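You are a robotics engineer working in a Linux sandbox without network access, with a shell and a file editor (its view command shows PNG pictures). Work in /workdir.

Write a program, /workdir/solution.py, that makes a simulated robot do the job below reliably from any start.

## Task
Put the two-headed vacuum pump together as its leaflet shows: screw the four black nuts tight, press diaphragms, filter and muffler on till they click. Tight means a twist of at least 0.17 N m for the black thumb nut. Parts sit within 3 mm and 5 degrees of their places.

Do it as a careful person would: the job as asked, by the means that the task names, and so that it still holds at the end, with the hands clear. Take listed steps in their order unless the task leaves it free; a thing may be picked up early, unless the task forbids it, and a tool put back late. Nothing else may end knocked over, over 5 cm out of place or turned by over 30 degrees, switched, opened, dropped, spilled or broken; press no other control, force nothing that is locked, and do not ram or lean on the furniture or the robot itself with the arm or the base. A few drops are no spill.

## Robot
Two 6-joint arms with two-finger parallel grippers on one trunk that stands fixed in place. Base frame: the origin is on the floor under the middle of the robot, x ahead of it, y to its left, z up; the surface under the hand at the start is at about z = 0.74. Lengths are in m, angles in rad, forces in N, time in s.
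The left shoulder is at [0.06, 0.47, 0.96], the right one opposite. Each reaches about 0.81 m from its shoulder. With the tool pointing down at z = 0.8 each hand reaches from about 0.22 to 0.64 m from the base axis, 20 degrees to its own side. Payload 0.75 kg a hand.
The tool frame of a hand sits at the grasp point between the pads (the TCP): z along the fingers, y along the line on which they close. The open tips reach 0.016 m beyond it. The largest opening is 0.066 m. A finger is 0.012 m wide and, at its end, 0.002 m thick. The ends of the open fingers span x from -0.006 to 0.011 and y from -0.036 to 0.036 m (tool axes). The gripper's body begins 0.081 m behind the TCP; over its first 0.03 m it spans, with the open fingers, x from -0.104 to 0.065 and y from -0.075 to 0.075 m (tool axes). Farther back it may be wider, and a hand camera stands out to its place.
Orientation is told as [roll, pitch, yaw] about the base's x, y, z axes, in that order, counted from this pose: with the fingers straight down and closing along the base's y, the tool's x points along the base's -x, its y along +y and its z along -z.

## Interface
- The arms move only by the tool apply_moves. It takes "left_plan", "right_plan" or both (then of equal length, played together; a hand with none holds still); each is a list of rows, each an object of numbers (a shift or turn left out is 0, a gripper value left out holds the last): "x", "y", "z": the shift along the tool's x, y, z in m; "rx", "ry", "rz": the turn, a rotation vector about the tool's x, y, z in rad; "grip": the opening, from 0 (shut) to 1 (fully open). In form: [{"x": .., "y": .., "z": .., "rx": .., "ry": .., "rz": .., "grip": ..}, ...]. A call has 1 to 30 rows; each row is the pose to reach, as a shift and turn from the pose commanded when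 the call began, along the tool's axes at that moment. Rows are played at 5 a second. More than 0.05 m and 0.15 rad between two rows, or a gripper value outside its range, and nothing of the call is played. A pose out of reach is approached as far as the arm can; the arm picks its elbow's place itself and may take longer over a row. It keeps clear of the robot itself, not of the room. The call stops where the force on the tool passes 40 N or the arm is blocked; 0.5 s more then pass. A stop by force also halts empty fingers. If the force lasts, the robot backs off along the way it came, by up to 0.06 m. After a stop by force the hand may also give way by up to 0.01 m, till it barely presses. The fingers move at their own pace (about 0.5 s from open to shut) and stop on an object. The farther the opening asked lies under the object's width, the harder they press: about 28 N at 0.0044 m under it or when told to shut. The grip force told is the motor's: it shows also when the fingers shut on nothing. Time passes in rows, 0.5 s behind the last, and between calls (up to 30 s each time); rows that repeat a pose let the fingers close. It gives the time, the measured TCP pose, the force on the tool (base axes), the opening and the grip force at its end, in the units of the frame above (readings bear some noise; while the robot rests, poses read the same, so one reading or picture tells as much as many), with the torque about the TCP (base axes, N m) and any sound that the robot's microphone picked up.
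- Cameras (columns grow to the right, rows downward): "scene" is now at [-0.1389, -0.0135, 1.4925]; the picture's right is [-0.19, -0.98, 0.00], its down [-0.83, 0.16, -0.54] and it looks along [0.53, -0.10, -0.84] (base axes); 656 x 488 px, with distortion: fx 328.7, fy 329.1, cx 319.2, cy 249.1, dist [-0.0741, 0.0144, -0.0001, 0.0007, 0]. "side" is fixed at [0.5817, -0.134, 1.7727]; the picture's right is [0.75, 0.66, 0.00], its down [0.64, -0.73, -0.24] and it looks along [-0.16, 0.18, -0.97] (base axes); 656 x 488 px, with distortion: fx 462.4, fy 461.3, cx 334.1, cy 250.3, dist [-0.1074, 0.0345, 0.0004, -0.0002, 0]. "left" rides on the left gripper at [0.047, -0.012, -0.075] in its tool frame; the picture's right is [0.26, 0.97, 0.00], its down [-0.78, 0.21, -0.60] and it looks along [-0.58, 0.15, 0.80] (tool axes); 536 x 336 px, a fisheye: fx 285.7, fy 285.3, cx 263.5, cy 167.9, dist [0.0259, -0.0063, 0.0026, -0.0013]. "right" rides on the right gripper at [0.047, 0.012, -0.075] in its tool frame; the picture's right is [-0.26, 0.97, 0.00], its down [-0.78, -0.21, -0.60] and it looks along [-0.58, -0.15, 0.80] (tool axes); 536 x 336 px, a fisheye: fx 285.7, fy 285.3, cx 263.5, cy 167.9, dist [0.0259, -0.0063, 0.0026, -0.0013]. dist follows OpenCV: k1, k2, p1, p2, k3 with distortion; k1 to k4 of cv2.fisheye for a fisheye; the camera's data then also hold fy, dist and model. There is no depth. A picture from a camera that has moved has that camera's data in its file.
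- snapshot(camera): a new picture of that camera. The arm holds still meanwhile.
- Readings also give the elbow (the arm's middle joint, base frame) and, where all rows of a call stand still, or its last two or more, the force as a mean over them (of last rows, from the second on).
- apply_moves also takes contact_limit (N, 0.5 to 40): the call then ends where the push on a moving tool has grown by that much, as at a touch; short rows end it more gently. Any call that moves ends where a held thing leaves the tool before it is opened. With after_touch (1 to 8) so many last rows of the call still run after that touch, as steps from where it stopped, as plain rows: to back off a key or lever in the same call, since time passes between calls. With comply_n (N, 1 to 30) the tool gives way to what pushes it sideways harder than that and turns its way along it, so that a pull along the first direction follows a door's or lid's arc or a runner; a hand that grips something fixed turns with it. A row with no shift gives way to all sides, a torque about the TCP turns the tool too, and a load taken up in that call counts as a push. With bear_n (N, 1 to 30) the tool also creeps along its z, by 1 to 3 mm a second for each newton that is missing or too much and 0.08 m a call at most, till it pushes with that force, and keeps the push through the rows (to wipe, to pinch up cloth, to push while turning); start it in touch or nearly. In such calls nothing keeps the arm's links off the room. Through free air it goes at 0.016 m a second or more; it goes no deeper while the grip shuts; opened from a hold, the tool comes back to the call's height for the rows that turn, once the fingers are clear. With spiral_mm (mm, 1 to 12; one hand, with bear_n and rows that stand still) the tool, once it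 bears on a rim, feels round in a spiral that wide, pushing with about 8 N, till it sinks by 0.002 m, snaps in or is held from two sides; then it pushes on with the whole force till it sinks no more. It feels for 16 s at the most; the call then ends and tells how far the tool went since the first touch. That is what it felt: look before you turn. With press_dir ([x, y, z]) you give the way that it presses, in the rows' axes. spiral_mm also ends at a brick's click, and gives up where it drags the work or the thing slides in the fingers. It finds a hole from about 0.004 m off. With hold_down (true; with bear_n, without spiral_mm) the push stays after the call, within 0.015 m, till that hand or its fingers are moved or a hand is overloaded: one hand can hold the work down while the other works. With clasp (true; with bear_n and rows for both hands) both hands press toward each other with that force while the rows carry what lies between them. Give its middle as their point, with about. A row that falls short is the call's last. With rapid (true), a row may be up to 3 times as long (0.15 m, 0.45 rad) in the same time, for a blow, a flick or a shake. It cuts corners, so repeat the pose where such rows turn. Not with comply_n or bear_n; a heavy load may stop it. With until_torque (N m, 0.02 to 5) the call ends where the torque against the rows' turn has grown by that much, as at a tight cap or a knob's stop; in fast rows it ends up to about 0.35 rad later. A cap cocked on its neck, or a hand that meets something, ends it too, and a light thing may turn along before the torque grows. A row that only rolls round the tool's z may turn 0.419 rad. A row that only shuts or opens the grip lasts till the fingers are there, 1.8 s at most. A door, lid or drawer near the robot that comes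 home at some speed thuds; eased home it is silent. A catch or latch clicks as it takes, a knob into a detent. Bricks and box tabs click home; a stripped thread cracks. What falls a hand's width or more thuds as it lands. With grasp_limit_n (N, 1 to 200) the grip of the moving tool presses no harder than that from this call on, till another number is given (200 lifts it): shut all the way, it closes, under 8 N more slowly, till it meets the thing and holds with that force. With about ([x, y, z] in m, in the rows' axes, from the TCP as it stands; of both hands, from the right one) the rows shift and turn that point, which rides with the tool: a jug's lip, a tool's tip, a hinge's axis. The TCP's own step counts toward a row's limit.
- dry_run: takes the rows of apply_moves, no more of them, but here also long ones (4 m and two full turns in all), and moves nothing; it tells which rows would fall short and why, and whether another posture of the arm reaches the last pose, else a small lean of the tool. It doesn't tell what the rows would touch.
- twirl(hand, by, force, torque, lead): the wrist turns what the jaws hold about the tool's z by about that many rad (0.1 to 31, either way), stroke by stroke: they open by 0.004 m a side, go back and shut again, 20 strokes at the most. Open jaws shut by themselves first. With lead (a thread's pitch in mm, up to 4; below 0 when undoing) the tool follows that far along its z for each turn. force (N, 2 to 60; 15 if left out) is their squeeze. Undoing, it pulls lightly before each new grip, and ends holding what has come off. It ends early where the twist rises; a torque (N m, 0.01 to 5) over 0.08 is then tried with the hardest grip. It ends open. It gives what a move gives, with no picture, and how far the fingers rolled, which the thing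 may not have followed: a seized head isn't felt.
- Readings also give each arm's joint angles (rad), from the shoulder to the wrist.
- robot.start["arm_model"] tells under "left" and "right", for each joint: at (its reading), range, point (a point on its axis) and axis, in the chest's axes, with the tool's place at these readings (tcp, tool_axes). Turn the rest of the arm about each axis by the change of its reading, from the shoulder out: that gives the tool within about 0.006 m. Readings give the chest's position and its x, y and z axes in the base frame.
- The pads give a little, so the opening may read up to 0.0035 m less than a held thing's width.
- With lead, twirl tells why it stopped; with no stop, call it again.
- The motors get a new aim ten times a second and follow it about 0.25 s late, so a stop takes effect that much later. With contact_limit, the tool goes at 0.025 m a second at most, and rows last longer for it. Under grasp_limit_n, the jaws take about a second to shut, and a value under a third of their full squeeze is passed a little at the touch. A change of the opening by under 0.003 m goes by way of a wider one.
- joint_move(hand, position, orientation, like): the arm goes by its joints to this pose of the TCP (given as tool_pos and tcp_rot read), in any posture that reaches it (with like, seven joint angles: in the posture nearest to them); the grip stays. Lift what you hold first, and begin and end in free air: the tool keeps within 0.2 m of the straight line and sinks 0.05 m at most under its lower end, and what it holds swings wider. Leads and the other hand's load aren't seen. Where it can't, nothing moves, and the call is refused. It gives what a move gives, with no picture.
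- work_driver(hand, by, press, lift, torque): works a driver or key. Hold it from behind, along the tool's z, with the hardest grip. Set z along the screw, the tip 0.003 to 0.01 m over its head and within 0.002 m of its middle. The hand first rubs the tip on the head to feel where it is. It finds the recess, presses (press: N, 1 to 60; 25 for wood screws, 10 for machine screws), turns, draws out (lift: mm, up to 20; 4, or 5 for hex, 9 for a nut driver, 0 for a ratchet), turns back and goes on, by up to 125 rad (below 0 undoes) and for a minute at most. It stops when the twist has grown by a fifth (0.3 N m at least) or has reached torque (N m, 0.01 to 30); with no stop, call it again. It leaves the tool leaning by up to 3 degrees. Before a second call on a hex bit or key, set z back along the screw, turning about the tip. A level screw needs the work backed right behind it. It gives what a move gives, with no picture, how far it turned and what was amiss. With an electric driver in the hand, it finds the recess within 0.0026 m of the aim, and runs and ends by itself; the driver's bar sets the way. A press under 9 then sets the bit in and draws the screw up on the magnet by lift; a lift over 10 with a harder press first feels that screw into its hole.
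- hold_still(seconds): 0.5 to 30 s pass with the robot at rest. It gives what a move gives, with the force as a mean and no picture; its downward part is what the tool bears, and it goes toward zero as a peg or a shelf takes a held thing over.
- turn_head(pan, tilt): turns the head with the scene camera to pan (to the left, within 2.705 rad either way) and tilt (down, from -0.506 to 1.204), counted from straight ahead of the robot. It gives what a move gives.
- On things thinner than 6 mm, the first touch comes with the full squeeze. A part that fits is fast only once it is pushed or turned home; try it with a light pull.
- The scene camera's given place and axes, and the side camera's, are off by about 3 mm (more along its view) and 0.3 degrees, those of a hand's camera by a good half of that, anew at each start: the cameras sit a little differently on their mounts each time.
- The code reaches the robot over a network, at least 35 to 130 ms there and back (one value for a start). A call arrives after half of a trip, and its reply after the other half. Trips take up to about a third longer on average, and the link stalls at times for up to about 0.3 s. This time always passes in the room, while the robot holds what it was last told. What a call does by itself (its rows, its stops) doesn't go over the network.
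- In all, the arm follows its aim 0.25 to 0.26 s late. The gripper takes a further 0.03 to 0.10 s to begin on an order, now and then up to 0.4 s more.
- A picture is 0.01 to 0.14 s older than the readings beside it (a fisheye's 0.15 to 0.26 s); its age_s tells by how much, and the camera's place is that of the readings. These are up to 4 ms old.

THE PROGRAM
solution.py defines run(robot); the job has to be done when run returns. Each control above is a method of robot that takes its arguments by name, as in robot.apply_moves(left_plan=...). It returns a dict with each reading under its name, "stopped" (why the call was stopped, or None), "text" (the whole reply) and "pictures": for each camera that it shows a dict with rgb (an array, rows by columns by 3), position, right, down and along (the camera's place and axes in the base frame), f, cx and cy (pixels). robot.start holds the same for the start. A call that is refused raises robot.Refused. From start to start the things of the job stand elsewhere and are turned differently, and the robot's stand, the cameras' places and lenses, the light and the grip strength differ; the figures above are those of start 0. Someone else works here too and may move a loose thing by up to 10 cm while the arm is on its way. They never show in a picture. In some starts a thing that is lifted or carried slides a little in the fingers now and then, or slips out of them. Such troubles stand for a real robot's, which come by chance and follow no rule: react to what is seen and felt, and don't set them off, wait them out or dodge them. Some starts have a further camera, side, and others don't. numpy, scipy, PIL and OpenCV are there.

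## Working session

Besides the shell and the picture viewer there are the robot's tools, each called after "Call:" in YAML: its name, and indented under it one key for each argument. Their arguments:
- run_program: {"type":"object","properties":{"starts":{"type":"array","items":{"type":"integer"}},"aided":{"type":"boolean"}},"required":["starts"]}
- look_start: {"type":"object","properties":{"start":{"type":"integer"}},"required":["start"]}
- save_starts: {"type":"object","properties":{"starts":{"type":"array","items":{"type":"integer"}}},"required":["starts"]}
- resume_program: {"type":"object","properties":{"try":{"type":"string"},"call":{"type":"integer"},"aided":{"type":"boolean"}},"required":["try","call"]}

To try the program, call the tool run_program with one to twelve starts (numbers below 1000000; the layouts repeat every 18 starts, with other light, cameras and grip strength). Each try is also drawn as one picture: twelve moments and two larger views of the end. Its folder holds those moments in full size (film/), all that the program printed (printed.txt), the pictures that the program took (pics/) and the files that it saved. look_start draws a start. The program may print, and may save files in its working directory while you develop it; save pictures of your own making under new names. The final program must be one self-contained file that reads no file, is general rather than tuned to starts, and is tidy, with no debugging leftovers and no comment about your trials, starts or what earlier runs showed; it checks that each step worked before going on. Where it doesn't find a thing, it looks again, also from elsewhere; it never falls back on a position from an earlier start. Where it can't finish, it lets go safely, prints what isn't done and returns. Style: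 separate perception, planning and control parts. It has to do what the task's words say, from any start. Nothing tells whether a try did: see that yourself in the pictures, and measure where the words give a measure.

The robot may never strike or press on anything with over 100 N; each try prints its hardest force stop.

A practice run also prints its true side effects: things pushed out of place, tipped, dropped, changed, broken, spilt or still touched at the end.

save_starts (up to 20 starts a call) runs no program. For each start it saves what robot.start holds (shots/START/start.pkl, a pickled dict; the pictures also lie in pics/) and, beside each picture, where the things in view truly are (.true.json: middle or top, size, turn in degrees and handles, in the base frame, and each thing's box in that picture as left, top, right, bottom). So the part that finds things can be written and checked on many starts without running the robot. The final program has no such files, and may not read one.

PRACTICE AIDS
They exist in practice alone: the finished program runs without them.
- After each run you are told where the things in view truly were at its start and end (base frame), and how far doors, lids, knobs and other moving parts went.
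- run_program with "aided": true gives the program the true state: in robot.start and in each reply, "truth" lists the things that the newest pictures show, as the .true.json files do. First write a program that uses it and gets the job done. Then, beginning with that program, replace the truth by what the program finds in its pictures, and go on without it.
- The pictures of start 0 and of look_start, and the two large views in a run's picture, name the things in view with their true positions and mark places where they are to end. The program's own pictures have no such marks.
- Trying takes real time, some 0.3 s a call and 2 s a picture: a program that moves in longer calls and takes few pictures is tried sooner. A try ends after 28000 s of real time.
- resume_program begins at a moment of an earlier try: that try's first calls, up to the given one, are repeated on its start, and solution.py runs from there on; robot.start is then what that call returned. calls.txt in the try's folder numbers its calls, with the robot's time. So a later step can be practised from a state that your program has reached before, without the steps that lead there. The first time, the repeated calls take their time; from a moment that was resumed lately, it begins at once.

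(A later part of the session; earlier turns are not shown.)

```bash
cd /workdir; cat src/f_control.py src/c_parts.py
```

```text
# ======================================================================
# Control: one arm
# ======================================================================

FULL_OPENING = 0.066
ROW_TIME = 0.2
STIFFNESS = np.array([90.0, 170.0, 350.0, 20.0, 50.0, 15.0])  # N m per rad that a joint trails its order


def eased(rows):
    """Shares of a move, row by row, with a soft start and end."""
    s = np.arange(1, rows + 1) / rows
    return s * s * (3 - 2 * s)


class Arm:
    """Moves one arm. Its joints stick and sag, so each is told to go farther by the lag that it shows.

    q: the joints as read. order: as last told, of which push is meant to press. adrift: that order is uncertain.
    twist: the torque that the hand bears about the upright, the joints' friction included.
    """

    def __init__(self, robot, side):
        self.robot, self.side = robot, side
        self.model = ArmModel(robot.start, side)
        self.tool, self.reading = Body(Pose()), None
        self.trim, self.push, self.burden, self.sounds = np.zeros((2, 6)), np.zeros(6), 0.0, ""
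        self.take_in(robot.start)
        self.first_picture, self.camera = robot.start["pictures"][side], None
        self.mount = self.reading.inv @ camera_pose(self.first_picture)
        self.order, self.adrift = self.q + self.lag(self.q).mean(0), True

    def take_in(self, reply):
        """Updates what is known of the arm from a reply; the tool's position refines the coarser joint readings."""
        value = {name: reply[f"{self.side}_{name}"] for name in
                 ("tool_pos", "tcp_rot", "joint angles", "grip_width", "wrist_torque")}
        reading = Pose(value["tool_pos"], Rotation.from_euler("xyz", value["tcp_rot"]).as_matrix() @ TOOL_DOWN)
        q = np.array(value["joint angles"])[JOINTS]
        pose, jacobian = self.model.forward(q)
        weight = np.repeat([3.0 / MM, 1.0], 3)
        slope = jacobian * weight[:, None]
        self.q = q + np.linalg.solve(slope.T @ slope + np.eye(6), slope.T @ (pose.step_to(reading) * weight))
        if self.reading is not None:
            self.model.fade(span(self.reading, reading))
        self.reading, self.opening, self.stopped = reading, value["grip_width"], reply.get("stopped")
        self.sounds += "".join(line for line in reply.get("text", "").splitlines() if line.startswith("heard"))
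        self.twist = value["wrist_torque"][2]
        self.tool.pose = reading.moved(self.model.offset(self.q)[0])

    def lag(self, q):
        """By how much the order leads each joint as it turns down (first row) and up (second row)."""
        rise = self.model.forward(q)[1][2]
        lever, sag = abs(rise[1]), rise * self.burden / STIFFNESS
        return self.trim + sag + 1e-3 * np.array([[-2.0, -17 - 54 * lever, -14.0, -2.0, -3.0, -2.0],
                                                  [2.3, 5 - 17 * lever, -1.0, 2.5, 2.0, 2.0]])

    def play(self, orders, opening=None, **options):
        """Sends joint orders as tool moves, with one opening for all or one each. Returns whether all were played."""
        rows, grips = [self.order], [None]
        longest = 3.0 if options.get("rapid") else 1.0
        for order, grip in zip(orders, np.broadcast_to(opening, len(orders))):
            step = self.model.forward(rows[-1])[0].step_to(self.model.forward(order)[0])
            count = int(max(np.linalg.norm(step[:3]) / 0.045, np.linalg.norm(step[3:]) / 0.13) / longest) + 1
            rows += list(np.linspace(rows[-1], order, count + 1)[1:])
            grips += [grip] * count
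        poses = [self.model.forward(q)[0] for q in rows]
        for first in range(0, len(rows) - 1, 30):
            plan = []
            for pose, grip in zip(poses[first + 1:first + 31], grips[first + 1:]):
                local = poses[first].inv @ pose
                plan.append(dict(zip(("x", "y", "z", "rx", "ry", "rz"), np.r_[local.p, turn_vector(local.R)].tolist())))
                if grip is not None:
                    plan[-1]["grip"] = float(np.clip(grip / FULL_OPENING, 0, 1))
            try:
                self.take_in(self.robot.apply_moves(**{self.side + "_plan": plan}, **options))
            except self.robot.Refused as refusal:
                raise Trouble(f"a move was refused ({refusal})") from refusal
            self.order = rows[first + len(plan)]
            if self.stopped or np.abs(self.order - self.q).max() > 0.3:
                self.order, self.push, self.adrift = self.q + np.clip(0, *self.lag(self.q)), np.zeros(6), True
                return False
        return True

    def follow(self, path, free=True, lead_in=0, rest=0, push=None, **options):
        """Takes the joints along a path of readings; with push, they are told to go farther by so much.

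        free: nothing is touched, so the miss tells of the lag. lead_in: rows that first take up the joints' slack.
        rest: rows that stand still at the end.
        """
        low, high = self.lag(self.q)
        share = np.clip((self.order - self.push - self.q - low) / (high - low), 0, 1)
        orders, before, push = [], self.q, np.zeros(6) if push is None else push
        if lead_in:
            share = np.clip(share + (path[len(path) // 3] - before + push) / 0.7e-3, 0, 1)
            orders = [before + low + share * (high - low) + self.push] * lead_in
        if np.ndim(push) < 2:
            push = np.linspace(self.push, push, len(path) + 1)[1:]
        for q, self.push in zip(path, push):
            share = np.clip(share + (q - before) / 0.7e-3, 0, 1)
            low, high = self.lag(q)
            orders.append(q + low + share * (high - low) + self.push)
            before = q
        done = self.play(orders + orders[-1:] * rest, **options)
        held_up = self.model.forward(self.q)[1][2] @ (self.q - path[-1]) > 6 * MM
        if done and free and not self.adrift and not held_up:
            driven = np.array([share == 0, share == 1])
            self.trim += np.clip(path[-1] - self.q, -0.01, 0.01) * (0.11 * driven.any(0) + 0.05 * driven)
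        return done

    def joints_for(self, pose, near=None):
        q = self.model.solve(pose, near)
        if q is None:
            raise Trouble("a pose is out of reach")
        return q

    def glide(self, target, speed=0.08, **options):
        """Moves the tool along a straight line to a true pose."""
        start, goal = self.model.forward(self.q)[0], self.joints_for(target, self.q)
        step = start.step_to(self.model.forward(goal)[0])
        path = [self.q]
        for s in eased(int(span(self.tool.pose, target) / (speed * ROW_TIME)) + 1):
            q = self.model.solve(start.moved(s * step), path[-1], true=False)
            path.append(self.q + s * (goal - self.q) if q is None else q)
        return self.follow(path[1:], **options)

    def withdraw(self, distance, speed, **options):
        """Draws the hand up and back."""
        self.glide(self.model.drawn_in(backed_off(self.tool.pose, distance)), speed, free=False, **options)

    def trace(self, poses, **options):
        """Moves the tool through these true poses, one a row."""
        path = [self.q]
        for pose in poses:
            path.append(self.joints_for(pose, path[-1]))
        return self.follow(path[1:], **options)

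    def swing(self, target, **options):
        """Moves by the joints, through free air."""
        goal = self.joints_for(target)
        rows = max(np.linalg.norm(target.p - self.tool.pose.p) / 0.028, np.abs(goal - self.q).max() / 0.14)
        done = self.follow([self.q + s * (goal - self.q) for s in eased(int(rows) + 2)], free=False, **options)
        return done and self.arrive(target)

    def fly(self, target, speed, **options):
        """Moves along a straight line, through free air."""
        return self.glide(target, speed, **options) and self.arrive(target)

    def arrive(self, target):
        """Ends a move through free air. A hand that is far off has lost track of its orders, and is anchored anew."""
        if self.adrift or np.linalg.norm(self.tool.pose.p - target.p) > 7 * MM:
            self.anchor(self.joints_for(target))
        return np.linalg.norm(self.tool.pose.p - target.p) < 0.03

    def anchor(self, q):
        """Gives the arm an absolute order, so that it is known again what the next rows start from."""
        order, self.adrift = q + self.lag(q).mean(0), True
        pose = self.model.forward(order)[0]
        angles = Rotation.from_matrix(pose.R @ TOOL_DOWN).as_euler("xyz")
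        try:
            self.take_in(self.robot.joint_move(hand=self.side, position=pose.p.tolist(), orientation=angles.tolist(),
                                               like=np.insert(order, 2, 0.0).tolist()))
        except self.robot.Refused:
            return
        self.order, self.push, self.adrift = order, np.zeros(6), False

    def jacobian(self, focus):
        """How the tool shifts at the point focus (in its own frame), and how it turns, with each joint."""
        jacobian = self.model.forward(self.q)[1]
        jacobian[:3] += np.cross(jacobian[3:].T, self.tool.pose.R @ focus).T
        return jacobian

    def miss(self, target, focus):
        """The step that would bring the tool to the target, taken at the point focus (in the tool's frame)."""
        return np.r_[target(focus) - self.tool.pose(focus), self.tool.pose.step_to(target)[3:]]

    def settle(self, target, tolerance, focus=PAD, tries=3):
        """Corrects the pose in small steps, by the light joints where they can do it."""
        for _ in range(tries):
            miss = self.miss(target, focus)
            if np.all(np.abs(miss) < tolerance):
                return True
            slope = self.jacobian(focus) / tolerance[:, None]
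            for free in ([0, 3, 4, 5], [0, 1, 3, 4, 5], range(6)):
                step = np.zeros(6)
                step[free] = np.linalg.solve(slope[:, free].T @ slope[:, free] + np.eye(len(free)) / 0.03 ** 2,
                                             slope[:, free].T @ (miss / tolerance))
                if np.abs(miss / tolerance - slope @ step).max() < 0.6:
                    break
            if not self.follow([self.q + step], rest=1):
                break
        return bool(np.all(np.abs(self.miss(target, focus)) < tolerance))

    def yielding(self, force):
        """How much farther the joints must be told to go for the fingertips to press with this force."""
        return self.jacobian(PAD)[:3].T @ force / STIFFNESS

    def press(self, force, rows=3):
        """Bears down with this force where the tool stands."""
        self.follow([self.q] * rows, free=False, lead_in=1, rest=1, push=self.yielding(-force * UP))

    def feel_round(self, focus, centre, reach):
        """Keeps the push and rubs the point focus to and fro over a level patch round centre, by the lighter joints."""
        outward = level((0, 0, 0), self.model.heading(self.tool.pose.p))
        rows = np.arange(1, 29)
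        along = np.sin(rows * np.pi / 2) * np.minimum(1, np.minimum(rows, 29 - rows) / 3)
        across = 1.5 * np.sin(rows * np.pi / 14)
        light = np.linalg.pinv(self.jacobian(focus)[:3] * [1, 0, 1, 0.5, 1, 0]) * np.array([[1, 0, 1, 0.5, 1, 0]]).T
        patch = outward(reach * np.column_stack([along, across, 0 * rows])) + (centre - self.tool.pose(focus)) * LEVEL
        self.follow(self.q + patch @ light.T, free=False, rest=1, push=self.push)

    @property
    def clicked(self):
        """Whether a catch was heard to take, and not to let go since."""
        return self.sounds.rfind("snap") > self.sounds.rfind("pop")

    @property
    def empty(self):
        """Whether fingers that were told to shut have lost what they held."""
        return self.opening < 4 * MM or "left the tool" in (self.stopped or "")

    def grip(self, opening, **options):
        self.play([self.order], opening, **options)

    def view(self):
        """A new picture from the hand. The first one, taken with open fingers, also tells how the camera sits."""
        picture = self.robot.snapshot(camera=self.side)["pictures"][self.side]
        if self.camera is None:
            self.mount = find_mount([self.first_picture, picture], self.mount, self.opening)
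            self.camera = Camera(picture, self.mount, self.tool)
        fingers = finger_mask(Lens(picture), self.mount, self.opening, picture["rgb"].shape[:2], 4)
        return View(picture, self.camera, fingers)

    def slack(self):
        return np.linalg.cholesky(self.model.offset(self.q)[1])

    def learn(self):
        """Keeps what the last fit has told of the tool's true pose."""
        self.model.learn(self.q, self.reading.step_to(self.tool.pose), self.tool.spread)

# ======================================================================
# The parts of the pump and where they belong (mm; x ahead, y to the left)
# ======================================================================

TABLE = 0.74
BLOCK_Y, STUD_X, NIPPLE_Y = 70.2, 40.0, 16.1
PIPE_ENDS = (NIPPLE_Y - BLOCK_Y, BLOCK_Y - NIPPLE_Y)
BLOCK_TOP, PLATE_TOP, HEAD_TOP, STUD_TOP = 66.0, 76.0, 88.0, 100.0
THREAD, PITCH, TIGHT = 6 * MM, 1 * MM, 0.17


def drive_shape():
    solids = [box((-53.9, 53.9), (-105.2, 105.2), (0, 5.9), "black"), roller((-42.2, 42.2), 36.3, 27.8, "black")]
    for y, label in ((BLOCK_Y, "blue"), (-BLOCK_Y, "red")):
        solids += [box((-49.9, 49.9), (y - 28, y + 28), (5.9, 64.9), "metal"), disc(0, y, 22.9, 64.9, "steel"),
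                   box((-50.0, -49.9), (y - 23.2, y + 23.2), (14.4, 50.9), label), disc(0, y, 3.9, 67.7, "steel")]
        solids += [post(x, y, 2.9, (64.9, 98.4), "steel") for x in (-STUD_X, STUD_X)]
    return Shape(solids)


def plate_shape():
    return Shape([box((-50.1, 50.1), (-28.1, 28.1), (0, 9.6), "white"), disc(0, 0, 9.5, 9.6, "hole")]
                 + [disc(x, 0, 3.45, 9.6, "hole") for x in (-STUD_X, STUD_X)]
                 + [box((-11.8, 11.8), y, (9.6, 9.7), "orange") for y in ((14.2, 21.8), (-21.8, -14.2))])


def head_shape(paint, y):
    """y is the place of the brass nipple; the steel one stands opposite."""
    return Shape([box((-50, 50), (-28, 28), (0, 11.4), paint), post(0, y, 7.7, (11.4, 14.2), "brass"),
                  post(0, y, 4.8, (14.2, 23.4), "brass"), disc(0, y, 2.8, 25.0, "hole"),
                  post(0, -y, 3.0, (11.4, 19.0), "steel", False), disc(0, -y, 1.75, 19.9, "hole")]
                 + [disc(x, 0, 3.7, 11.4, "hole") for x in (-STUD_X, STUD_X)])


def pipe_shape():
    return Shape([roller(PIPE_ENDS, 17.1, 5.7, "sky")] + [post(0, y, 8.45, (0, 22.4), "grey") for y in PIPE_ENDS]
                 + [disc(0, y, 6.0, 25.6, "grey") for y in PIPE_ENDS])


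def diaphragm_shape():
    return Shape([post(0, 0, 21.9, (0, 3.5), "black"), post(0, 0, 7.85, (3.5, 13.2), "black"),
                  disc(0, 0, 7.85, 13.2, "grey")])


def nut_shape():
    return Shape([post(0, 0, 8.0, (0, 5.3), "black", False), post(0, 0, 11.9, (5.3, 14.4), "black"),
                  disc(0, 0, 3.15, 14.4, "hole")])


def filter_shape():
    return Shape([post(0, 0, 11.8, (0, 11.4), "blue"), post(0, 0, 11.4, (11.4, 35.8), "brass"),
                  post(0, 0, 11.9, (35.8, 38.5), "blue")])


class Hold:
    """A way to grip a part. Lengths are given in mm, angles in degrees.

    width: between the pads. play: how much wider the fingers open. tips: how high over the part's underside their
    ends stay. at: the grip's middle, in the part's x and y. headings: those that the hand may have to the part;
    their opposites serve as well. tilt: the least lean of the hand; a steep one bends the arm, which then pulls better.
    """

    def __init__(self, width, tips, headings=range(0, 180, 12), at=(0, 0), play=12.0, tilt=0.0):
        self.width, self.tips, self.at, self.opening = width * MM, tips * MM, np.r_[at, 0] * MM, (width + play) * MM
        self.headings, self.tilt = np.radians(np.r_[headings, np.add(headings, 180)]), np.radians(tilt)


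class Kind:
    """A sort of part.

    tone, mark: the colour by which it is picked out, and the height of that colour's middle in mm.
    period: the turn after which it looks the same (0 for a round one).
    holds: the first is the one to fit it with; the others serve to fetch it from a tight place.
    tops: the spots (x, y, z in mm) on which the closed fingertips can push it down. weight is in N.
    badge: a coloured oblong on a flat part, by which it is known at any slant: its tone, sides and height in mm.
    """

    def __init__(self, name, shape, count, tone, mark, period, holds=(), tops=(), weight=0.2, badge=None):
        self.name, self.shape, self.count, self.tone, self.mark = name, shape, count, tone, mark * MM
        self.period, self.holds, self.weight, self.badge = period, holds, weight, badge
        self.touches = [Hold(0.0, z, at=(x, y), play=0.0) for x, y, z in tops]


ACROSS = Hold(56, 2.0, [0], play=10)
BY_RIM = [Hold(21, 3.0, [0], (0, y), 10) for y in (17.5, -17.5)]
BY_BLOCK = [Hold(56, 53.0, [0], (-36, y), 10, 45) for y in (BLOCK_Y, -BLOCK_Y)]
BY_ELBOW = [Hold(16.9, 8.0, range(66, 115, 12), (0, y)) for y in PIPE_ENDS]
DRIVE = Kind("pump drive", drive_shape(), 1, "red", 32.6, 2 * np.pi, BY_BLOCK, weight=0.0)
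DIAPHRAGM = Kind("pump diaphragm", diaphragm_shape(), 2, "dark", 2, 0, [Hold(15.7, 5.0, range(0, 180, 5), play=8)],
                 [(0, 0, 13.5)])
PLATE = Kind("valve plate", plate_shape(), 2, "light", 9, np.pi, [ACROSS] + BY_RIM, [(25, 0, 10), (-25, 0, 10)], 0.8,
             ("red", 23.6, 43.6, 9.6))
BLUE_HEAD = Kind("blue pump head", head_shape("blue", NIPPLE_Y), 1, "blue", 7, 2 * np.pi,
                 [ACROSS, Hold(9.6, 15.5, at=(0, NIPPLE_Y))], [(25, 0, 12), (-25, 0, 12)], 1.3, ("blue", 104, 60, 6))
RED_HEAD = Kind("red pump head", head_shape("red", -NIPPLE_Y), 1, "red", 7, 2 * np.pi,
                [ACROSS, Hold(9.6, 15.5, at=(0, -NIPPLE_Y))], [(25, 0, 12), (-25, 0, 12)], 1.3, ("red", 104, 60, 6))
NUT = Kind("black thumb nut", nut_shape(), 4, "dark", 9, 0, [Hold(23.5, 3.5, play=10)])
PIPE = Kind("link pipe", pipe_shape(), 1, "sky", 17, np.pi, [Hold(11.4, 10.0, [90])] + BY_ELBOW,
            [(0, y, 26) for y in PIPE_ENDS])
FILTER = Kind("inlet filter", filter_shape(), 1, "blue", 38, 0, [Hold(23.0, 20.0)], [(0, 0, 39)])
MUFFLER = Kind("exhaust muffler", Shape([post(0, 0, 10.1, (0, 29.7), "red")]), 1, "red", 15, 0, [Hold(20.3, 13.0)],
               [(0, 0, 30)])
PARTS = (PLATE, BLUE_HEAD, RED_HEAD, PIPE, DIAPHRAGM, FILTER, MUFFLER, NUT)


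class Seat:
    """A part's place on the drive. Lengths are given in mm.

    mouth: the height at which it first meets what guides it. way: whether it is laid, pushed, clicked or screwed on.
    """

    def __init__(self, name, kind, at, mouth, way="laid"):
        self.name, self.kind, self.way = name, kind, way
        self.pose, self.mouth = Pose(np.array(at) * MM), (mouth - at[2]) * MM


SEATS = (Seat("left diaphragm", DIAPHRAGM, (0, BLOCK_Y, 61.5), 68, "clicked"),
         Seat("right diaphragm", DIAPHRAGM, (0, -BLOCK_Y, 61.5), 68, "clicked"),
         Seat("right valve plate", PLATE, (0, -BLOCK_Y, BLOCK_TOP), STUD_TOP),
         Seat("left valve plate", PLATE, (0, BLOCK_Y, BLOCK_TOP), STUD_TOP),
         Seat("red head", RED_HEAD, (0, -BLOCK_Y, PLATE_TOP), STUD_TOP),
         Seat("blue head", BLUE_HEAD, (0, BLOCK_Y, PLATE_TOP), STUD_TOP),
         Seat("far left nut", NUT, (STUD_X, BLOCK_Y, HEAD_TOP), STUD_TOP, "screwed"),
         Seat("near left nut", NUT, (-STUD_X, BLOCK_Y, HEAD_TOP), STUD_TOP, "screwed"),
         Seat("far right nut", NUT, (STUD_X, -BLOCK_Y, HEAD_TOP), STUD_TOP, "screwed"),
         Seat("near right nut", NUT, (-STUD_X, -BLOCK_Y, HEAD_TOP), STUD_TOP, "screwed"),
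         Seat("link pipe", PIPE, (0, 0, HEAD_TOP), 96, "pushed"),
         Seat("inlet filter", FILTER, (0, BLOCK_Y + NIPPLE_Y, 90.2), 101, "clicked"),
         Seat("exhaust muffler", MUFFLER, (0, -BLOCK_Y - NIPPLE_Y, 90.2), 101, "clicked"))
```

```bash
cd /workdir; cat dev/t11.py dev/ed.py dev/summ.sh dev/devlog.py; ls runs | tail -15; W=170 dev/summ.sh runs/047_start198 | tail -70
```

```text
# offline: whole job's plans and routes for each layout
exec(open('/workdir/dev/sim.py').read())
from multiprocessing import Pool
def route(b,m,a,c,opening,load):
    calls=[0]; P=m.passage
    def counted(*x): calls[0]+=1; calls.append(P(*x)); return calls[-1]
    m.passage=counted; way=plan_route(m,a,c,opening,load,b.others(load)); del m.passage
    bad='' if calls[-1] else '!UNSOLVED'
    if calls[0]>=(15 if load else 12): bad+='!TOP'
    for p,q in ((a,way[0]),(way[1],c)):
        for s in np.linspace(0,1,5):
            r=m.solve(p.moved(s*p.step_to(q)))
            if r is None or r[4]<.25: bad+='!LEG'; break
    return f'{calls[0]}{bad}'
def job(n):
    b,models=bench_of(n); story=[]; t0=time.time(); at={}
    for seat in SEATS:
        place=b.drive.pose(seat.pose.p*[1,3,1])
        for _ in range(8):
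            parts=sorted(b.loose([seat.kind]),key=lambda i:np.linalg.norm(i.place.p-place))
            if not parts: story.append('none'); break
            plan=next(filter(None,(plan_fetch(b,i,seat,models) for i in parts)),None)
            if plan is None: return n,story+['FAIL '+seat.name]
            m,it=plan.model,plan.item; home=Pose([0.3,np.sign(m.shoulder[1])*0.34,TABLE+0.26],TOOL_DOWN)
            r1=route(b,m,at.get(m,home),backed_off(it.place@plan.grip,.04),plan.hold.opening,None); r2=''
            if it is not b.drive:
                keep=it.pose; src=(it.place@plan.grip).shifted(.015*UP); it.parent=Body(src); it.pose=plan.grip.inv
                r2=route(b,m,src,plan.goal.shifted((.015 if plan.is_relay else seat.mouth+HOVER)*UP)@plan.grip,plan.hold.width,it); it.parent=None; it.pose=keep
            at={m:backed_off(plan.goal@plan.grip,.04)}
            tag=f"{it.kind.name.split()[-1][:3]}{'LR'[m is models[1]]}{plan.cost:.0f}"+(f'({r1},{r2})' if '!' in r1+r2 or VERB else '')
            if isinstance(plan,Raking):
                plan.part.pose=plan.part.pose.shifted(plan.pull-.017*unit(plan.pull)); story.append(f'RAKE-{tag}{(plan.part.pose.p[:2]*1e3).round()}')
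            elif it is b.drive: b.drive.pose=plan.goal; story.append(f'SHIFT{((plan.goal.p-b.origin.p)[:2]*1e3).round()}')
            elif plan.is_relay: it.pose=plan.goal; story.append('r-'+tag)
            else:
                it.pose=plan.goal; it.attach(b.drive,FITTED)
                if plan.cost>9 or '(' in tag: story.append(tag)
                break
        else: return n,story+['LOOP '+seat.name]
    return n,story+[f'{time.time()-t0:.0f}s']
VERB=0
if __name__=='__main__':
    with Pool(2) as P:
        for n,s in P.imap(job,[int(a) for a in sys.argv[1:]] or range(18)): print(n,*s,flush=True)
def sub(f,a,b):
    p='/workdir/src/'+f; s=open(p).read(); assert s.count(a)==1,(f,a,s.count(a)); open(p,'w').write(s.replace(a,b))
def cut(f,a,b,new):
    """replace from the start of a up to (not including) b"""
    p='/workdir/src/'+f; s=open(p).read(); assert s.count(a)==1,(f,a,s.count(a)); i=s.index(a); j=s.index(b,i+1) if b else len(s); open(p,'w').write(s[:i]+new+s[j:])
#!/bin/bash
# short story of a run
for r in "$@"; do echo "=== $r"; f=runs/$r/log.txt; [ -f $f ] || f=runs/$r/printed.txt
grep -E "again|Stopped|Not done|put together|PUSH_ON|SEEK|RAKE|ANCHOR|GONE|NEW|wring|TURNER|While|  ! call|Error|Trace|SLID" $f | grep -v "heard: snap'\]$" | sed -E 's/ jump \[[^]]*\]//; s/; the commanded pose.*//; s/\(the readings.*//' | cut -c1-${W:-190}; done

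import io,traceback,builtins
def print(*a,**k):
    with open('log.txt','a') as f: builtins.print(*a,file=f)
    if a and str(a[0]).startswith(('Stopped','Not done','The pump','END')): builtins.print(*a)
class Spy:
    """counts calls, keeps replies"""
    def __init__(s,robot,n=0): s._r=robot; s.start=robot.start; s.Refused=robot.Refused; s.n=n; s.truth=robot.start.get('truth'); s.t=0; s.last=None; s.w0=time.time()
    def __getattr__(s,name):
        f=getattr(s._r,name)
        def call(**kw):
            r=f(**kw); s.n+=1
            if name!='snapshot':
                s.t=r['time_s']; s.last=r
                ex=[l for l in r['text'].split('\n') if l and not l.startswith(('time_s','left_','right_','chest','head','left joints','right joints','stops so far'))]
                if ex or r['stopped']: print(f'   ! call {s.n} t={s.t}',r['stopped'],ex)
            if r.get('truth'): s.truth=r['truth']
            return r
        return call
def things(job):
    T=job.robot.truth; return (T['things'] if isinstance(T,dict) else T) or []
def true_rel(job,item):
    T=things(job); D=[t for t in T if t['name']=='pump drive']; C=[t for t in T if t['name']==item.kind.name]
    if not D or not C: return ''
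    d=true_pose(D[0]); est=job.bench.drive.place.inv@item.place
    t=min(C,key=lambda t:np.linalg.norm((d.inv@true_pose(t)).p-est.p)); r=d.inv@true_pose(t)
    return f"TRUE {(r.p*1e3).round(0)} yaw {np.degrees(r.yaw):.0f} tilt {t['tilt']} h{(t['foot_top_z'][1]-t['foot_top_z'][0])*1e3:.0f}"
_take_in=Arm.take_in
def take_in(self,reply):
    _take_in(self,reply); self.wrench=np.r_[reply[self.side+'_force'],reply[self.side+'_wrist_torque']]; self.squeeze=reply[self.side+'_grip_force']
Arm.take_in=take_in
_look=Job.look
def look(self,arm,*a,**kw):
    JOB[0]=self
    b=arm.tool.pose; before=list(self.bench.items); t0=time.process_time()
    v=_look(self,arm,*a,**kw); n=self.robot.n; items=self.bench.items
    cv2.imwrite(f'v{n:04d}.jpg',overlay(v,items,1.5),[cv2.IMWRITE_JPEG_QUALITY,85])
    held=[i for i in items if i.parent is arm.tool or i.play is PLACED or i.play is THREADED]
    print(f' look v{n:04d} t{self.robot.t} {arm.side[0]} B{self.bench.backing():.2f} jump',mm6(b.step_to(arm.tool.pose)),' '.join(f'{i.kind.name.split()[-1][:4]}{i.edges}:{i.support:.1f}' for i in items if i.edges>25 and (i.support<.7 or i in held)),
          *[f'| grip {mm6(np.r_[i.pose.p,0,0,0])[:3] if i.parent is arm.tool else ""} at {mm6(Pose().step_to(self.bench.drive.place.inv@i.place))} {true_rel(self,i)}' for i in held],
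          *[f'| NEW {i.kind.name} {i.place.p[:2]*1e3}' for i in items if i not in before],*[f'| GONE {i.kind.name} {i.place.p[:2]*1e3}' for i in before if i not in items],flush=True)
    return v
Job.look=look
_overlook=Job.overlook
def overlook(self):
    _overlook(self); cv2.imwrite(f'v{self.robot.n:04d}.jpg',overlay(self.bench.overview,self.bench.items,2))
    print(f' overlook v{self.robot.n:04d}',[(i.kind.name[-6:],*(i.place.p[:2]*1e3).round().tolist()) for i in self.bench.items],'missing',[k.name for k in self.bench.missing()],flush=True)
Job.overlook=overlook
def spy_on(name):
    f=getattr(Arm,name)
    def g(self,*a,**k):
        r=f(self,*a,**k); job=JOB[0]; it=job.load(self)
        if it or name!='settle': print(f'    {name} c{job.robot.n}',(a[-1] if name=='feel_round' else a[0]) if name!='settle' else r,(job.bench.drive.place.inv(it.place.p if it else self.tool.pose(HEEL))*1e3).round(1),'F',self.wrench[:3].round())
        return r
    setattr(Arm,name,g)
JOB=[None]
for _n in ('press','feel_round','settle'): spy_on(_n)
_assemble=Job.assemble
_follow=Arm.follow
def follow(self,path,**kw):
    q0=self.q
    r=_follow(self,path,**kw)
    if VERBOSE[0]: print(f'    c{self.robot.n} {self.side[0]} n{len(path)} dq',((path[-1]-q0)*1e3).round(0),'miss',((path[-1]-self.q)*1e3).round(1),mm6(self.reading.step_to(self.model.forward(path[-1])[0]))[:3],'F',self.wrench,self.opening)
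    return r
Arm.follow=follow
VERBOSE=[0]
def named():
    g=globals(); D={id(v):('g',k) for k,v in g.items() if isinstance(v,(type,Kind,np.ndarray)) and getattr(v,'__module__',None) in (g['__name__'],None)}
    D.update({id(s):('s',s.name) for s in SEATS}); D.update({id(k.shape):('h',k.name) for k in KINDS.values()})
    return D
def checkpoint(job,tag):
    D=named()
    class P(pickle.Pickler):
        def persistent_id(s,o): return ('r',) if o is job.robot else D.get(id(o))
    n=job.robot.n
    with open(f'ck{n:04d}.pkl','wb') as f: P(f).dump((job,n))
    print(f'== CHECKPOINT {n} t{job.robot.t} cpu{time.process_time():.0f} wall{time.time()-job.robot.w0:.0f} {tag}',flush=True)
def restore(path,robot):
    class U(pickle.Unpickler):
        def persistent_load(s,i): return robot if i[0]=='r' else globals()[i[1]] if i[0]=='g' else KINDS[i[1]].shape if i[0]=='h' else [x for x in SEATS if x.name==i[1]][0]
    job,robot.n=U(open(path,'rb')).load()
    for arm in job.arms:
        if arm.side+'_tool_pos' in robot.start:
            arm.take_in(robot.start); arm.order=arm.q+arm.lag(arm.q).mean(0); arm.adrift=True; arm.push=np.zeros(6)
    return job
_carry=Job.carry_out
def carry_out(self,plan,seat):
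    checkpoint(self,f'{seat.name}: {plan.item.kind.name} from {(plan.item.place.p[:2]*1e3).round()} {"LR"[plan.model is self.arms[1].model]} cost {plan.cost:.0f} tilt {180-np.degrees(plan.grip.lean):.0f} hold {plan.item.kind.holds.index(plan.hold)} to {(plan.goal.p*1e3).round()}')
    return _carry(self,plan,seat)
Job.carry_out=carry_out
_screw=Job.screw_down
def screw_down(self,seat):
    checkpoint(self,'screw '+seat.name)
    if SCREW(seat): return _screw(self,seat)
Job.screw_down=screw_down
_secure=Job.secure
def secure(self,seat):
    checkpoint(self,'secure '+seat.name); return _secure(self,seat)
Job.secure=secure
_push=Job.push_on
def push_on(self,seat,touch):
    print('PUSH_ON',seat.name,touch.at); r=_push(self,seat,touch); print('PUSH_ON ->',r); return r
Job.push_on=push_on
def true_nut(job,nut):
    C=[t for t in things(job) if 'nut' in t['name']]
    return min(C,key=lambda t:np.linalg.norm(np.array(t['centre'])-nut.place.p)) if C else None
_tinit=Turner.__init__
def tinit(self,arm,nut,strokes):
    _tinit(self,arm,nut,strokes); t=true_nut(JOB[0],nut)
    if not hasattr(nut,'S'): nut.S=[t['yaw'] if t else 0,-2160.]
    print(f'  TURNER {arm.side[0]} width {np.degrees(strokes.width):.0f} tilt{180-np.degrees(strokes.grip.lean):.0f}')
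Turner.__init__=tinit
_stroke=Turner.stroke
def stroke(self,first,last,grip,pace):
    r=_stroke(self,first,last,grip,pace); arm,nut=self.arm,self.nut; t=true_nut(JOB[0],nut); S=nut.S
    if t: S[1]+=(S[0]-t['yaw']+90)%360-90; S[0]=t['yaw']
    if pace>.2: print(f'  stroke c{JOB[0].robot.n} g{grip*1e3:.0f} w{arm.opening*1e3:.1f} sq{arm.squeeze} twist {arm.twist:.2f} miss',mm6(arm.miss(self.strokes.tool_at(nut,last),PAD))[:3],'over',S[1],f'z{nut.pose.p[2]*1e3:.1f}',flush=True)
    return r
Turner.stroke=stroke
_wring=Turner.wring
def wring(self,grip):
    b=self.nut.S[1]; r=_wring(self,grip); print(f'  wring g{grip*1e3:.0f} sq{self.arm.squeeze}',np.round(r,2),'over',b,'->',self.nut.S[1],f'z{self.nut.pose.p[2]*1e3:.1f}',flush=True); return r
Turner.wring=wring
_seek=Bench.seek_drive
def seek_drive(self,view,*a):
    p,b=self.drive.pose,self.backing(); _seek(self,view,*a); print(f'  SEEK {b:.2f} -> {self.backing():.2f}',mm6(p.step_to(self.drive.pose)))
Bench.seek_drive=seek_drive
_run=run
def run(robot):
    robot=Spy(robot)
    if RESUME:
        job=restore(RESUME,robot); Job.__init__=lambda self,r:self.__dict__.update(job.__dict__)
    _run(robot)
    print('END calls',robot.n,'t',robot.t,'cpu',time.process_time())
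RESUME=None
SCREW=lambda seat:True
_anchor=Arm.anchor
def anchor(self,q):
    if JOB[0]: print(f'  ANCHOR c{JOB[0].robot.n} {self.side[0]} adrift{self.adrift} miss',mm6(self.reading.step_to(self.model.forward(q)[0]))[:3],f'st{self.model.stretch(self.reading):.3f}')
    _anchor(self,q)
Arm.anchor=anchor
_rake=Job.rake
def rake(self,arm,plan):
    print('  RAKE',plan.part.kind.name,(plan.part.place.p*1e3).round(),'pull',(plan.pull*1e3).round()); _rake(self,arm,plan)
    print('  RAKED',[(np.array(t['centre'][:2])*1e3).round() for t in things(self) if t['name']==plan.part.kind.name])
Job.rake=rake
_follow2=Arm.follow
def follow2(self,path,free=True,**kw):
    rec=dict(side=self.side,q0=self.q,o0=self.order,end=np.array(path[-1]),n=len(path),free=free,adrift=self.adrift,trim=self.trim.copy(),burden=self.burden,rest=kw.get('rest',0),lead=kw.get('lead_in',0),caller=sys._getframe(1).f_code.co_name)
    r=_follow2(self,path,free=free,**kw)
    rec.update(q=self.q,order=self.order,push=self.push,done=r,call=self.robot.n,lag=self.lag(self.q)-self.trim,J=self.model.forward(self.q)[1])
    with open('lag.pkl','ab') as f: pickle.dump(rec,f)
    return r
Arm.follow=follow2
_anchor2=Arm.anchor
def anchor2(self,q):
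    _anchor2(self,q)
    with open('lag.pkl','ab') as f: pickle.dump(dict(side=self.side,anchor=not self.adrift,call=self.robot.n),f)
Arm.anchor=anchor2
_check_place=Job.check_place
def check_place(self,arm,item,*a):
    L=Job.look; V=[]
    Job.look=lambda *x,**k:(V.append(L(*x,**k)),V[-1])[1]
    try: _check_place(self,arm,item,*a)
    finally:
        Job.look=L
        if V: l=Likeness(V[0],item,self.bench.items); print(f'    PLACE {item.kind.name.split()[-1]} {item.edges} {item.support:.2f} {l.seen:.2f} {l.inside:.2f} {l.around:.2f}')
Job.check_place=check_place
046_start18
046_start36
046_start54
047_start172
047_start175
047_start180
047_start181
047_start182
047_start183
047_start184
047_start185
047_start189
047_start190
047_start193
047_start198
=== runs/047_start198grep: runs/runs/047_start198/printed.txt: No such file or directory
```

```bash
cd /workdir; grep -nE "CHECKPOINT" runs/047_start198/log.txt | cut -c1-170; W=170 dev/summ.sh 047_start198 | grep -v -E "wring|TURNER" | tail -40
```

```text
8:== CHECKPOINT 20 t36.7 cpu8 wall57 left diaphragm: pump diaphragm from [668. 149.] L cost 9 tilt 32 hold 0 to [540.  48. 802.]
24:== CHECKPOINT 44 t72.6 cpu10 wall117 secure left diaphragm
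25:== CHECKPOINT 44 t72.6 cpu16 wall125 right diaphragm: pump drive from [541. -22.] L cost 12 tilt 48 hold 0 to [511.  -7. 740.]
34:== CHECKPOINT 59 t98.3 cpu30 wall177 right diaphragm: pump diaphragm from [663. -90.] R cost 16 tilt 40 hold 0 to [518. -74. 802.]
50:== CHECKPOINT 86 t153.0 cpu32 wall245 secure right diaphragm
51:== CHECKPOINT 86 t153.0 cpu32 wall246 right valve plate: valve plate from [ 540. -181.] R cost 2 tilt 12 hold 0 to [517. -74. 806.]
65:== CHECKPOINT 114 t189.4 cpu34 wall297 secure right valve plate
66:== CHECKPOINT 114 t189.4 cpu34 wall298 left valve plate: valve plate from [575. 183.] L cost 3 tilt 16 hold 0 to [510.  67. 806.]
80:== CHECKPOINT 139 t222.9 cpu36 wall346 secure left valve plate
81:== CHECKPOINT 139 t222.9 cpu43 wall353 red head: red pump head from [450. 227.] L cost 9 tilt 8 hold 0 to [340. -20. 740.]
92:== CHECKPOINT 159 t254.4 cpu45 wall392 red head: red pump head from [339. -20.] R cost 2 tilt 12 hold 0 to [517. -74. 816.]
98:== CHECKPOINT 170 t273.3 cpu56 wall423 red head: red pump head from [276.  24.] R cost 13 tilt 8 hold 0 to [325.   0. 740.]
109:== CHECKPOINT 190 t309.6 cpu57 wall462 red head: red pump head from [327.  -0.] R cost 3 tilt 12 hold 0 to [518. -74. 816.]
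123:== CHECKPOINT 214 t344.4 cpu59 wall511 secure red head
124:== CHECKPOINT 214 t344.4 cpu65 wall521 blue head: blue pump head from [ 502. -280.] R cost 10 tilt 8 hold 0 to [340. -20. 740.]
135:== CHECKPOINT 235 t377.5 cpu67 wall560 blue head: blue pump head from [341. -19.] L cost 3 tilt 16 hold 0 to [510.  66. 816.]
149:== CHECKPOINT 262 t414.3 cpu69 wall613 secure blue head
150:== CHECKPOINT 262 t414.3 cpu70 wall614 far left nut: black thumb nut from [449. 148.] L cost 3 tilt 20 hold 0 to [550.  68. 828.]
164:== CHECKPOINT 285 t444.7 cpu72 wall662 screw far left nut
209:== CHECKPOINT 361 t630.7 cpu77 wall1066 near left nut: black thumb nut from [367.  73.] L cost 1 tilt 8 hold 0 to [470.  63. 828.]
223:== CHECKPOINT 385 t658.9 cpu79 wall1112 screw near left nut
258:== CHECKPOINT 450 t827.5 cpu86 wall1412 far right nut: black thumb nut from [ 426. -154.] R cost 3 tilt 20 hold 0 to [558. -72. 828.]
273:== CHECKPOINT 477 t867.9 cpu88 wall1475 screw far right nut
318:== CHECKPOINT 551 t1048.3 cpu94 wall1795 near right nut: black thumb nut from [ 362. -101.] R cost 1 tilt 8 hold 0 to [477. -77. 828.]
333:== CHECKPOINT 577 t1084.9 cpu96 wall1853 screw near right nut
368:== CHECKPOINT 638 t1246.9 cpu105 wall2105 link pipe: pump drive from [513.  -4.] L cost 12 tilt 48 hold 0 to [541.   8. 740.]
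378:== CHECKPOINT 659 t1284.6 cpu122 wall2184 link pipe: link pipe from [443. -17.] L cost 19 tilt 16 hold 0 to [400. -20. 740.]
393:== CHECKPOINT 682 t1329.1 cpu126 wall2228 link pipe: link pipe from [398. -20.] R cost 11 tilt 40 hold 0 to [540.   9. 828.]
409:== CHECKPOINT 704 t1367.8 cpu130 wall2280 link pipe: link pipe from [400. -21.] R cost 11 tilt 40 hold 0 to [540.   9. 828.]
425:== CHECKPOINT 725 t1399.8 cpu159 wall2355 link pipe: link pipe from [418. -22.] L cost 19 tilt 12 hold 0 to [370.   0. 740.]
437:== CHECKPOINT 749 t1455.5 cpu161 wall2404 link pipe: link pipe from [370.  -1.] R cost 8 tilt 36 hold 0 to [528.   6. 828.]
452:== CHECKPOINT 777 t1500.8 cpu164 wall2463 secure link pipe
463:== CHECKPOINT 792 t1531.8 cpu170 wall2500 inlet filter: inlet filter from [ 651. -207.] R cost 9 tilt 20 hold 0 to [370.   0. 740.]
474:== CHECKPOINT 810 t1558.7 cpu173 wall2532 inlet filter: inlet filter from [372.   2.] L cost 1 tilt 16 hold 0 to [537.  90. 830.]
490:== CHECKPOINT 837 t1602.0 cpu176 wall2591 secure inlet filter
491:== CHECKPOINT 837 t1602.0 cpu179 wall2594 exhaust muffler: exhaust muffler from [663. 233.] L cost 10 tilt 24 hold 0 to [370.   0. 740.]
502:== CHECKPOINT 860 t1636.2 cpu184 wall2631 exhaust muffler: exhaust muffler from [369.  -2.] R cost 1 tilt 8 hold 0 to [520. -81. 830.]
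517:== CHECKPOINT 889 t1677.7 cpu187 wall2679 secure exhaust muffler
=== 047_start198
 look v0013 t22.2 r B0.78  | NEW pump diaphragm [663.15 -91.11]
 look v0164 t265.0 r B0.83  | GONE red pump head [339.42 -20.1 ]
red head: the red pump head is no longer where it was; trying again.
  SEEK 0.31 -> 0.21 [0. 0. 0. 0. 0. 0.]
  SEEK 0.35 -> 0.25 [0. 0. 0. 0. 0. 0.]
  SEEK 0.45 -> 0.36 [0. 0. 0. 0. 0. 0.]
  SEEK 0.38 -> 0.38 [0. 0. 0. 0. 0. 0.]
  SEEK 0.30 -> 0.29 [0. 0. 0. 0. 0. 0.]
  SEEK 0.29 -> 0.28 [0. 0. 0. 0. 0. 0.]
  SEEK 0.30 -> 0.30 [0. 0. 0. 0. 0. 0.]
   ! call 690 t=1347.8 stopped in row 3 (right hand): the force on the tool passed its limit at 40 N 
  SEEK 0.35 -> 0.34 [0. 0. 0. 0. 0. 0.]
link pipe: the fingers did not close on the link pipe; trying again.
  SEEK 0.26 -> 0.25 [0. 0. 0. 0. 0. 0.]
  ANCHOR c702 r adriftTrue miss [-0.7  0.2 -5.2] st0.356
  SEEK 0.30 -> 0.31 [0. 0. 0. 0. 0. 0.]
  SEEK 0.25 -> 0.25 [0. 0. 0. 0. 0. 0.]
   ! call 711 t=1380.5 stopped in row 3 (right hand): the force on the tool passed its limit at 40 N 
  SEEK 0.24 -> 0.23 [0. 0. 0. 0. 0. 0.]
link pipe: the fingers did not close on the link pipe; trying again.
  SEEK 0.23 -> 0.23 [0. 0. 0. 0. 0. 0.]
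  ANCHOR c723 r adriftTrue miss [ 3.6 -0.8 -9.3] st0.359
  SEEK 0.23 -> 0.61 [-11.3  -1.9   0.    0.    0.   -3. ]
PUSH_ON link pipe [ 0.   -0.05  0.  ]
PUSH_ON -> True
PUSH_ON link pipe [0.   0.05 0.  ]
 look v0788 t1525.6 r B0.75 driv261:0.6 plat78:0.6 pipe143:0.7 | grip  at [  -0.9    0.1   87.8    0.8   -0.  -180. ] TRUE [-1. -0. 88.] yaw 0 tilt 0 h26 | NEW inlet filt
PUSH_ON -> True
The pump is put together.
```

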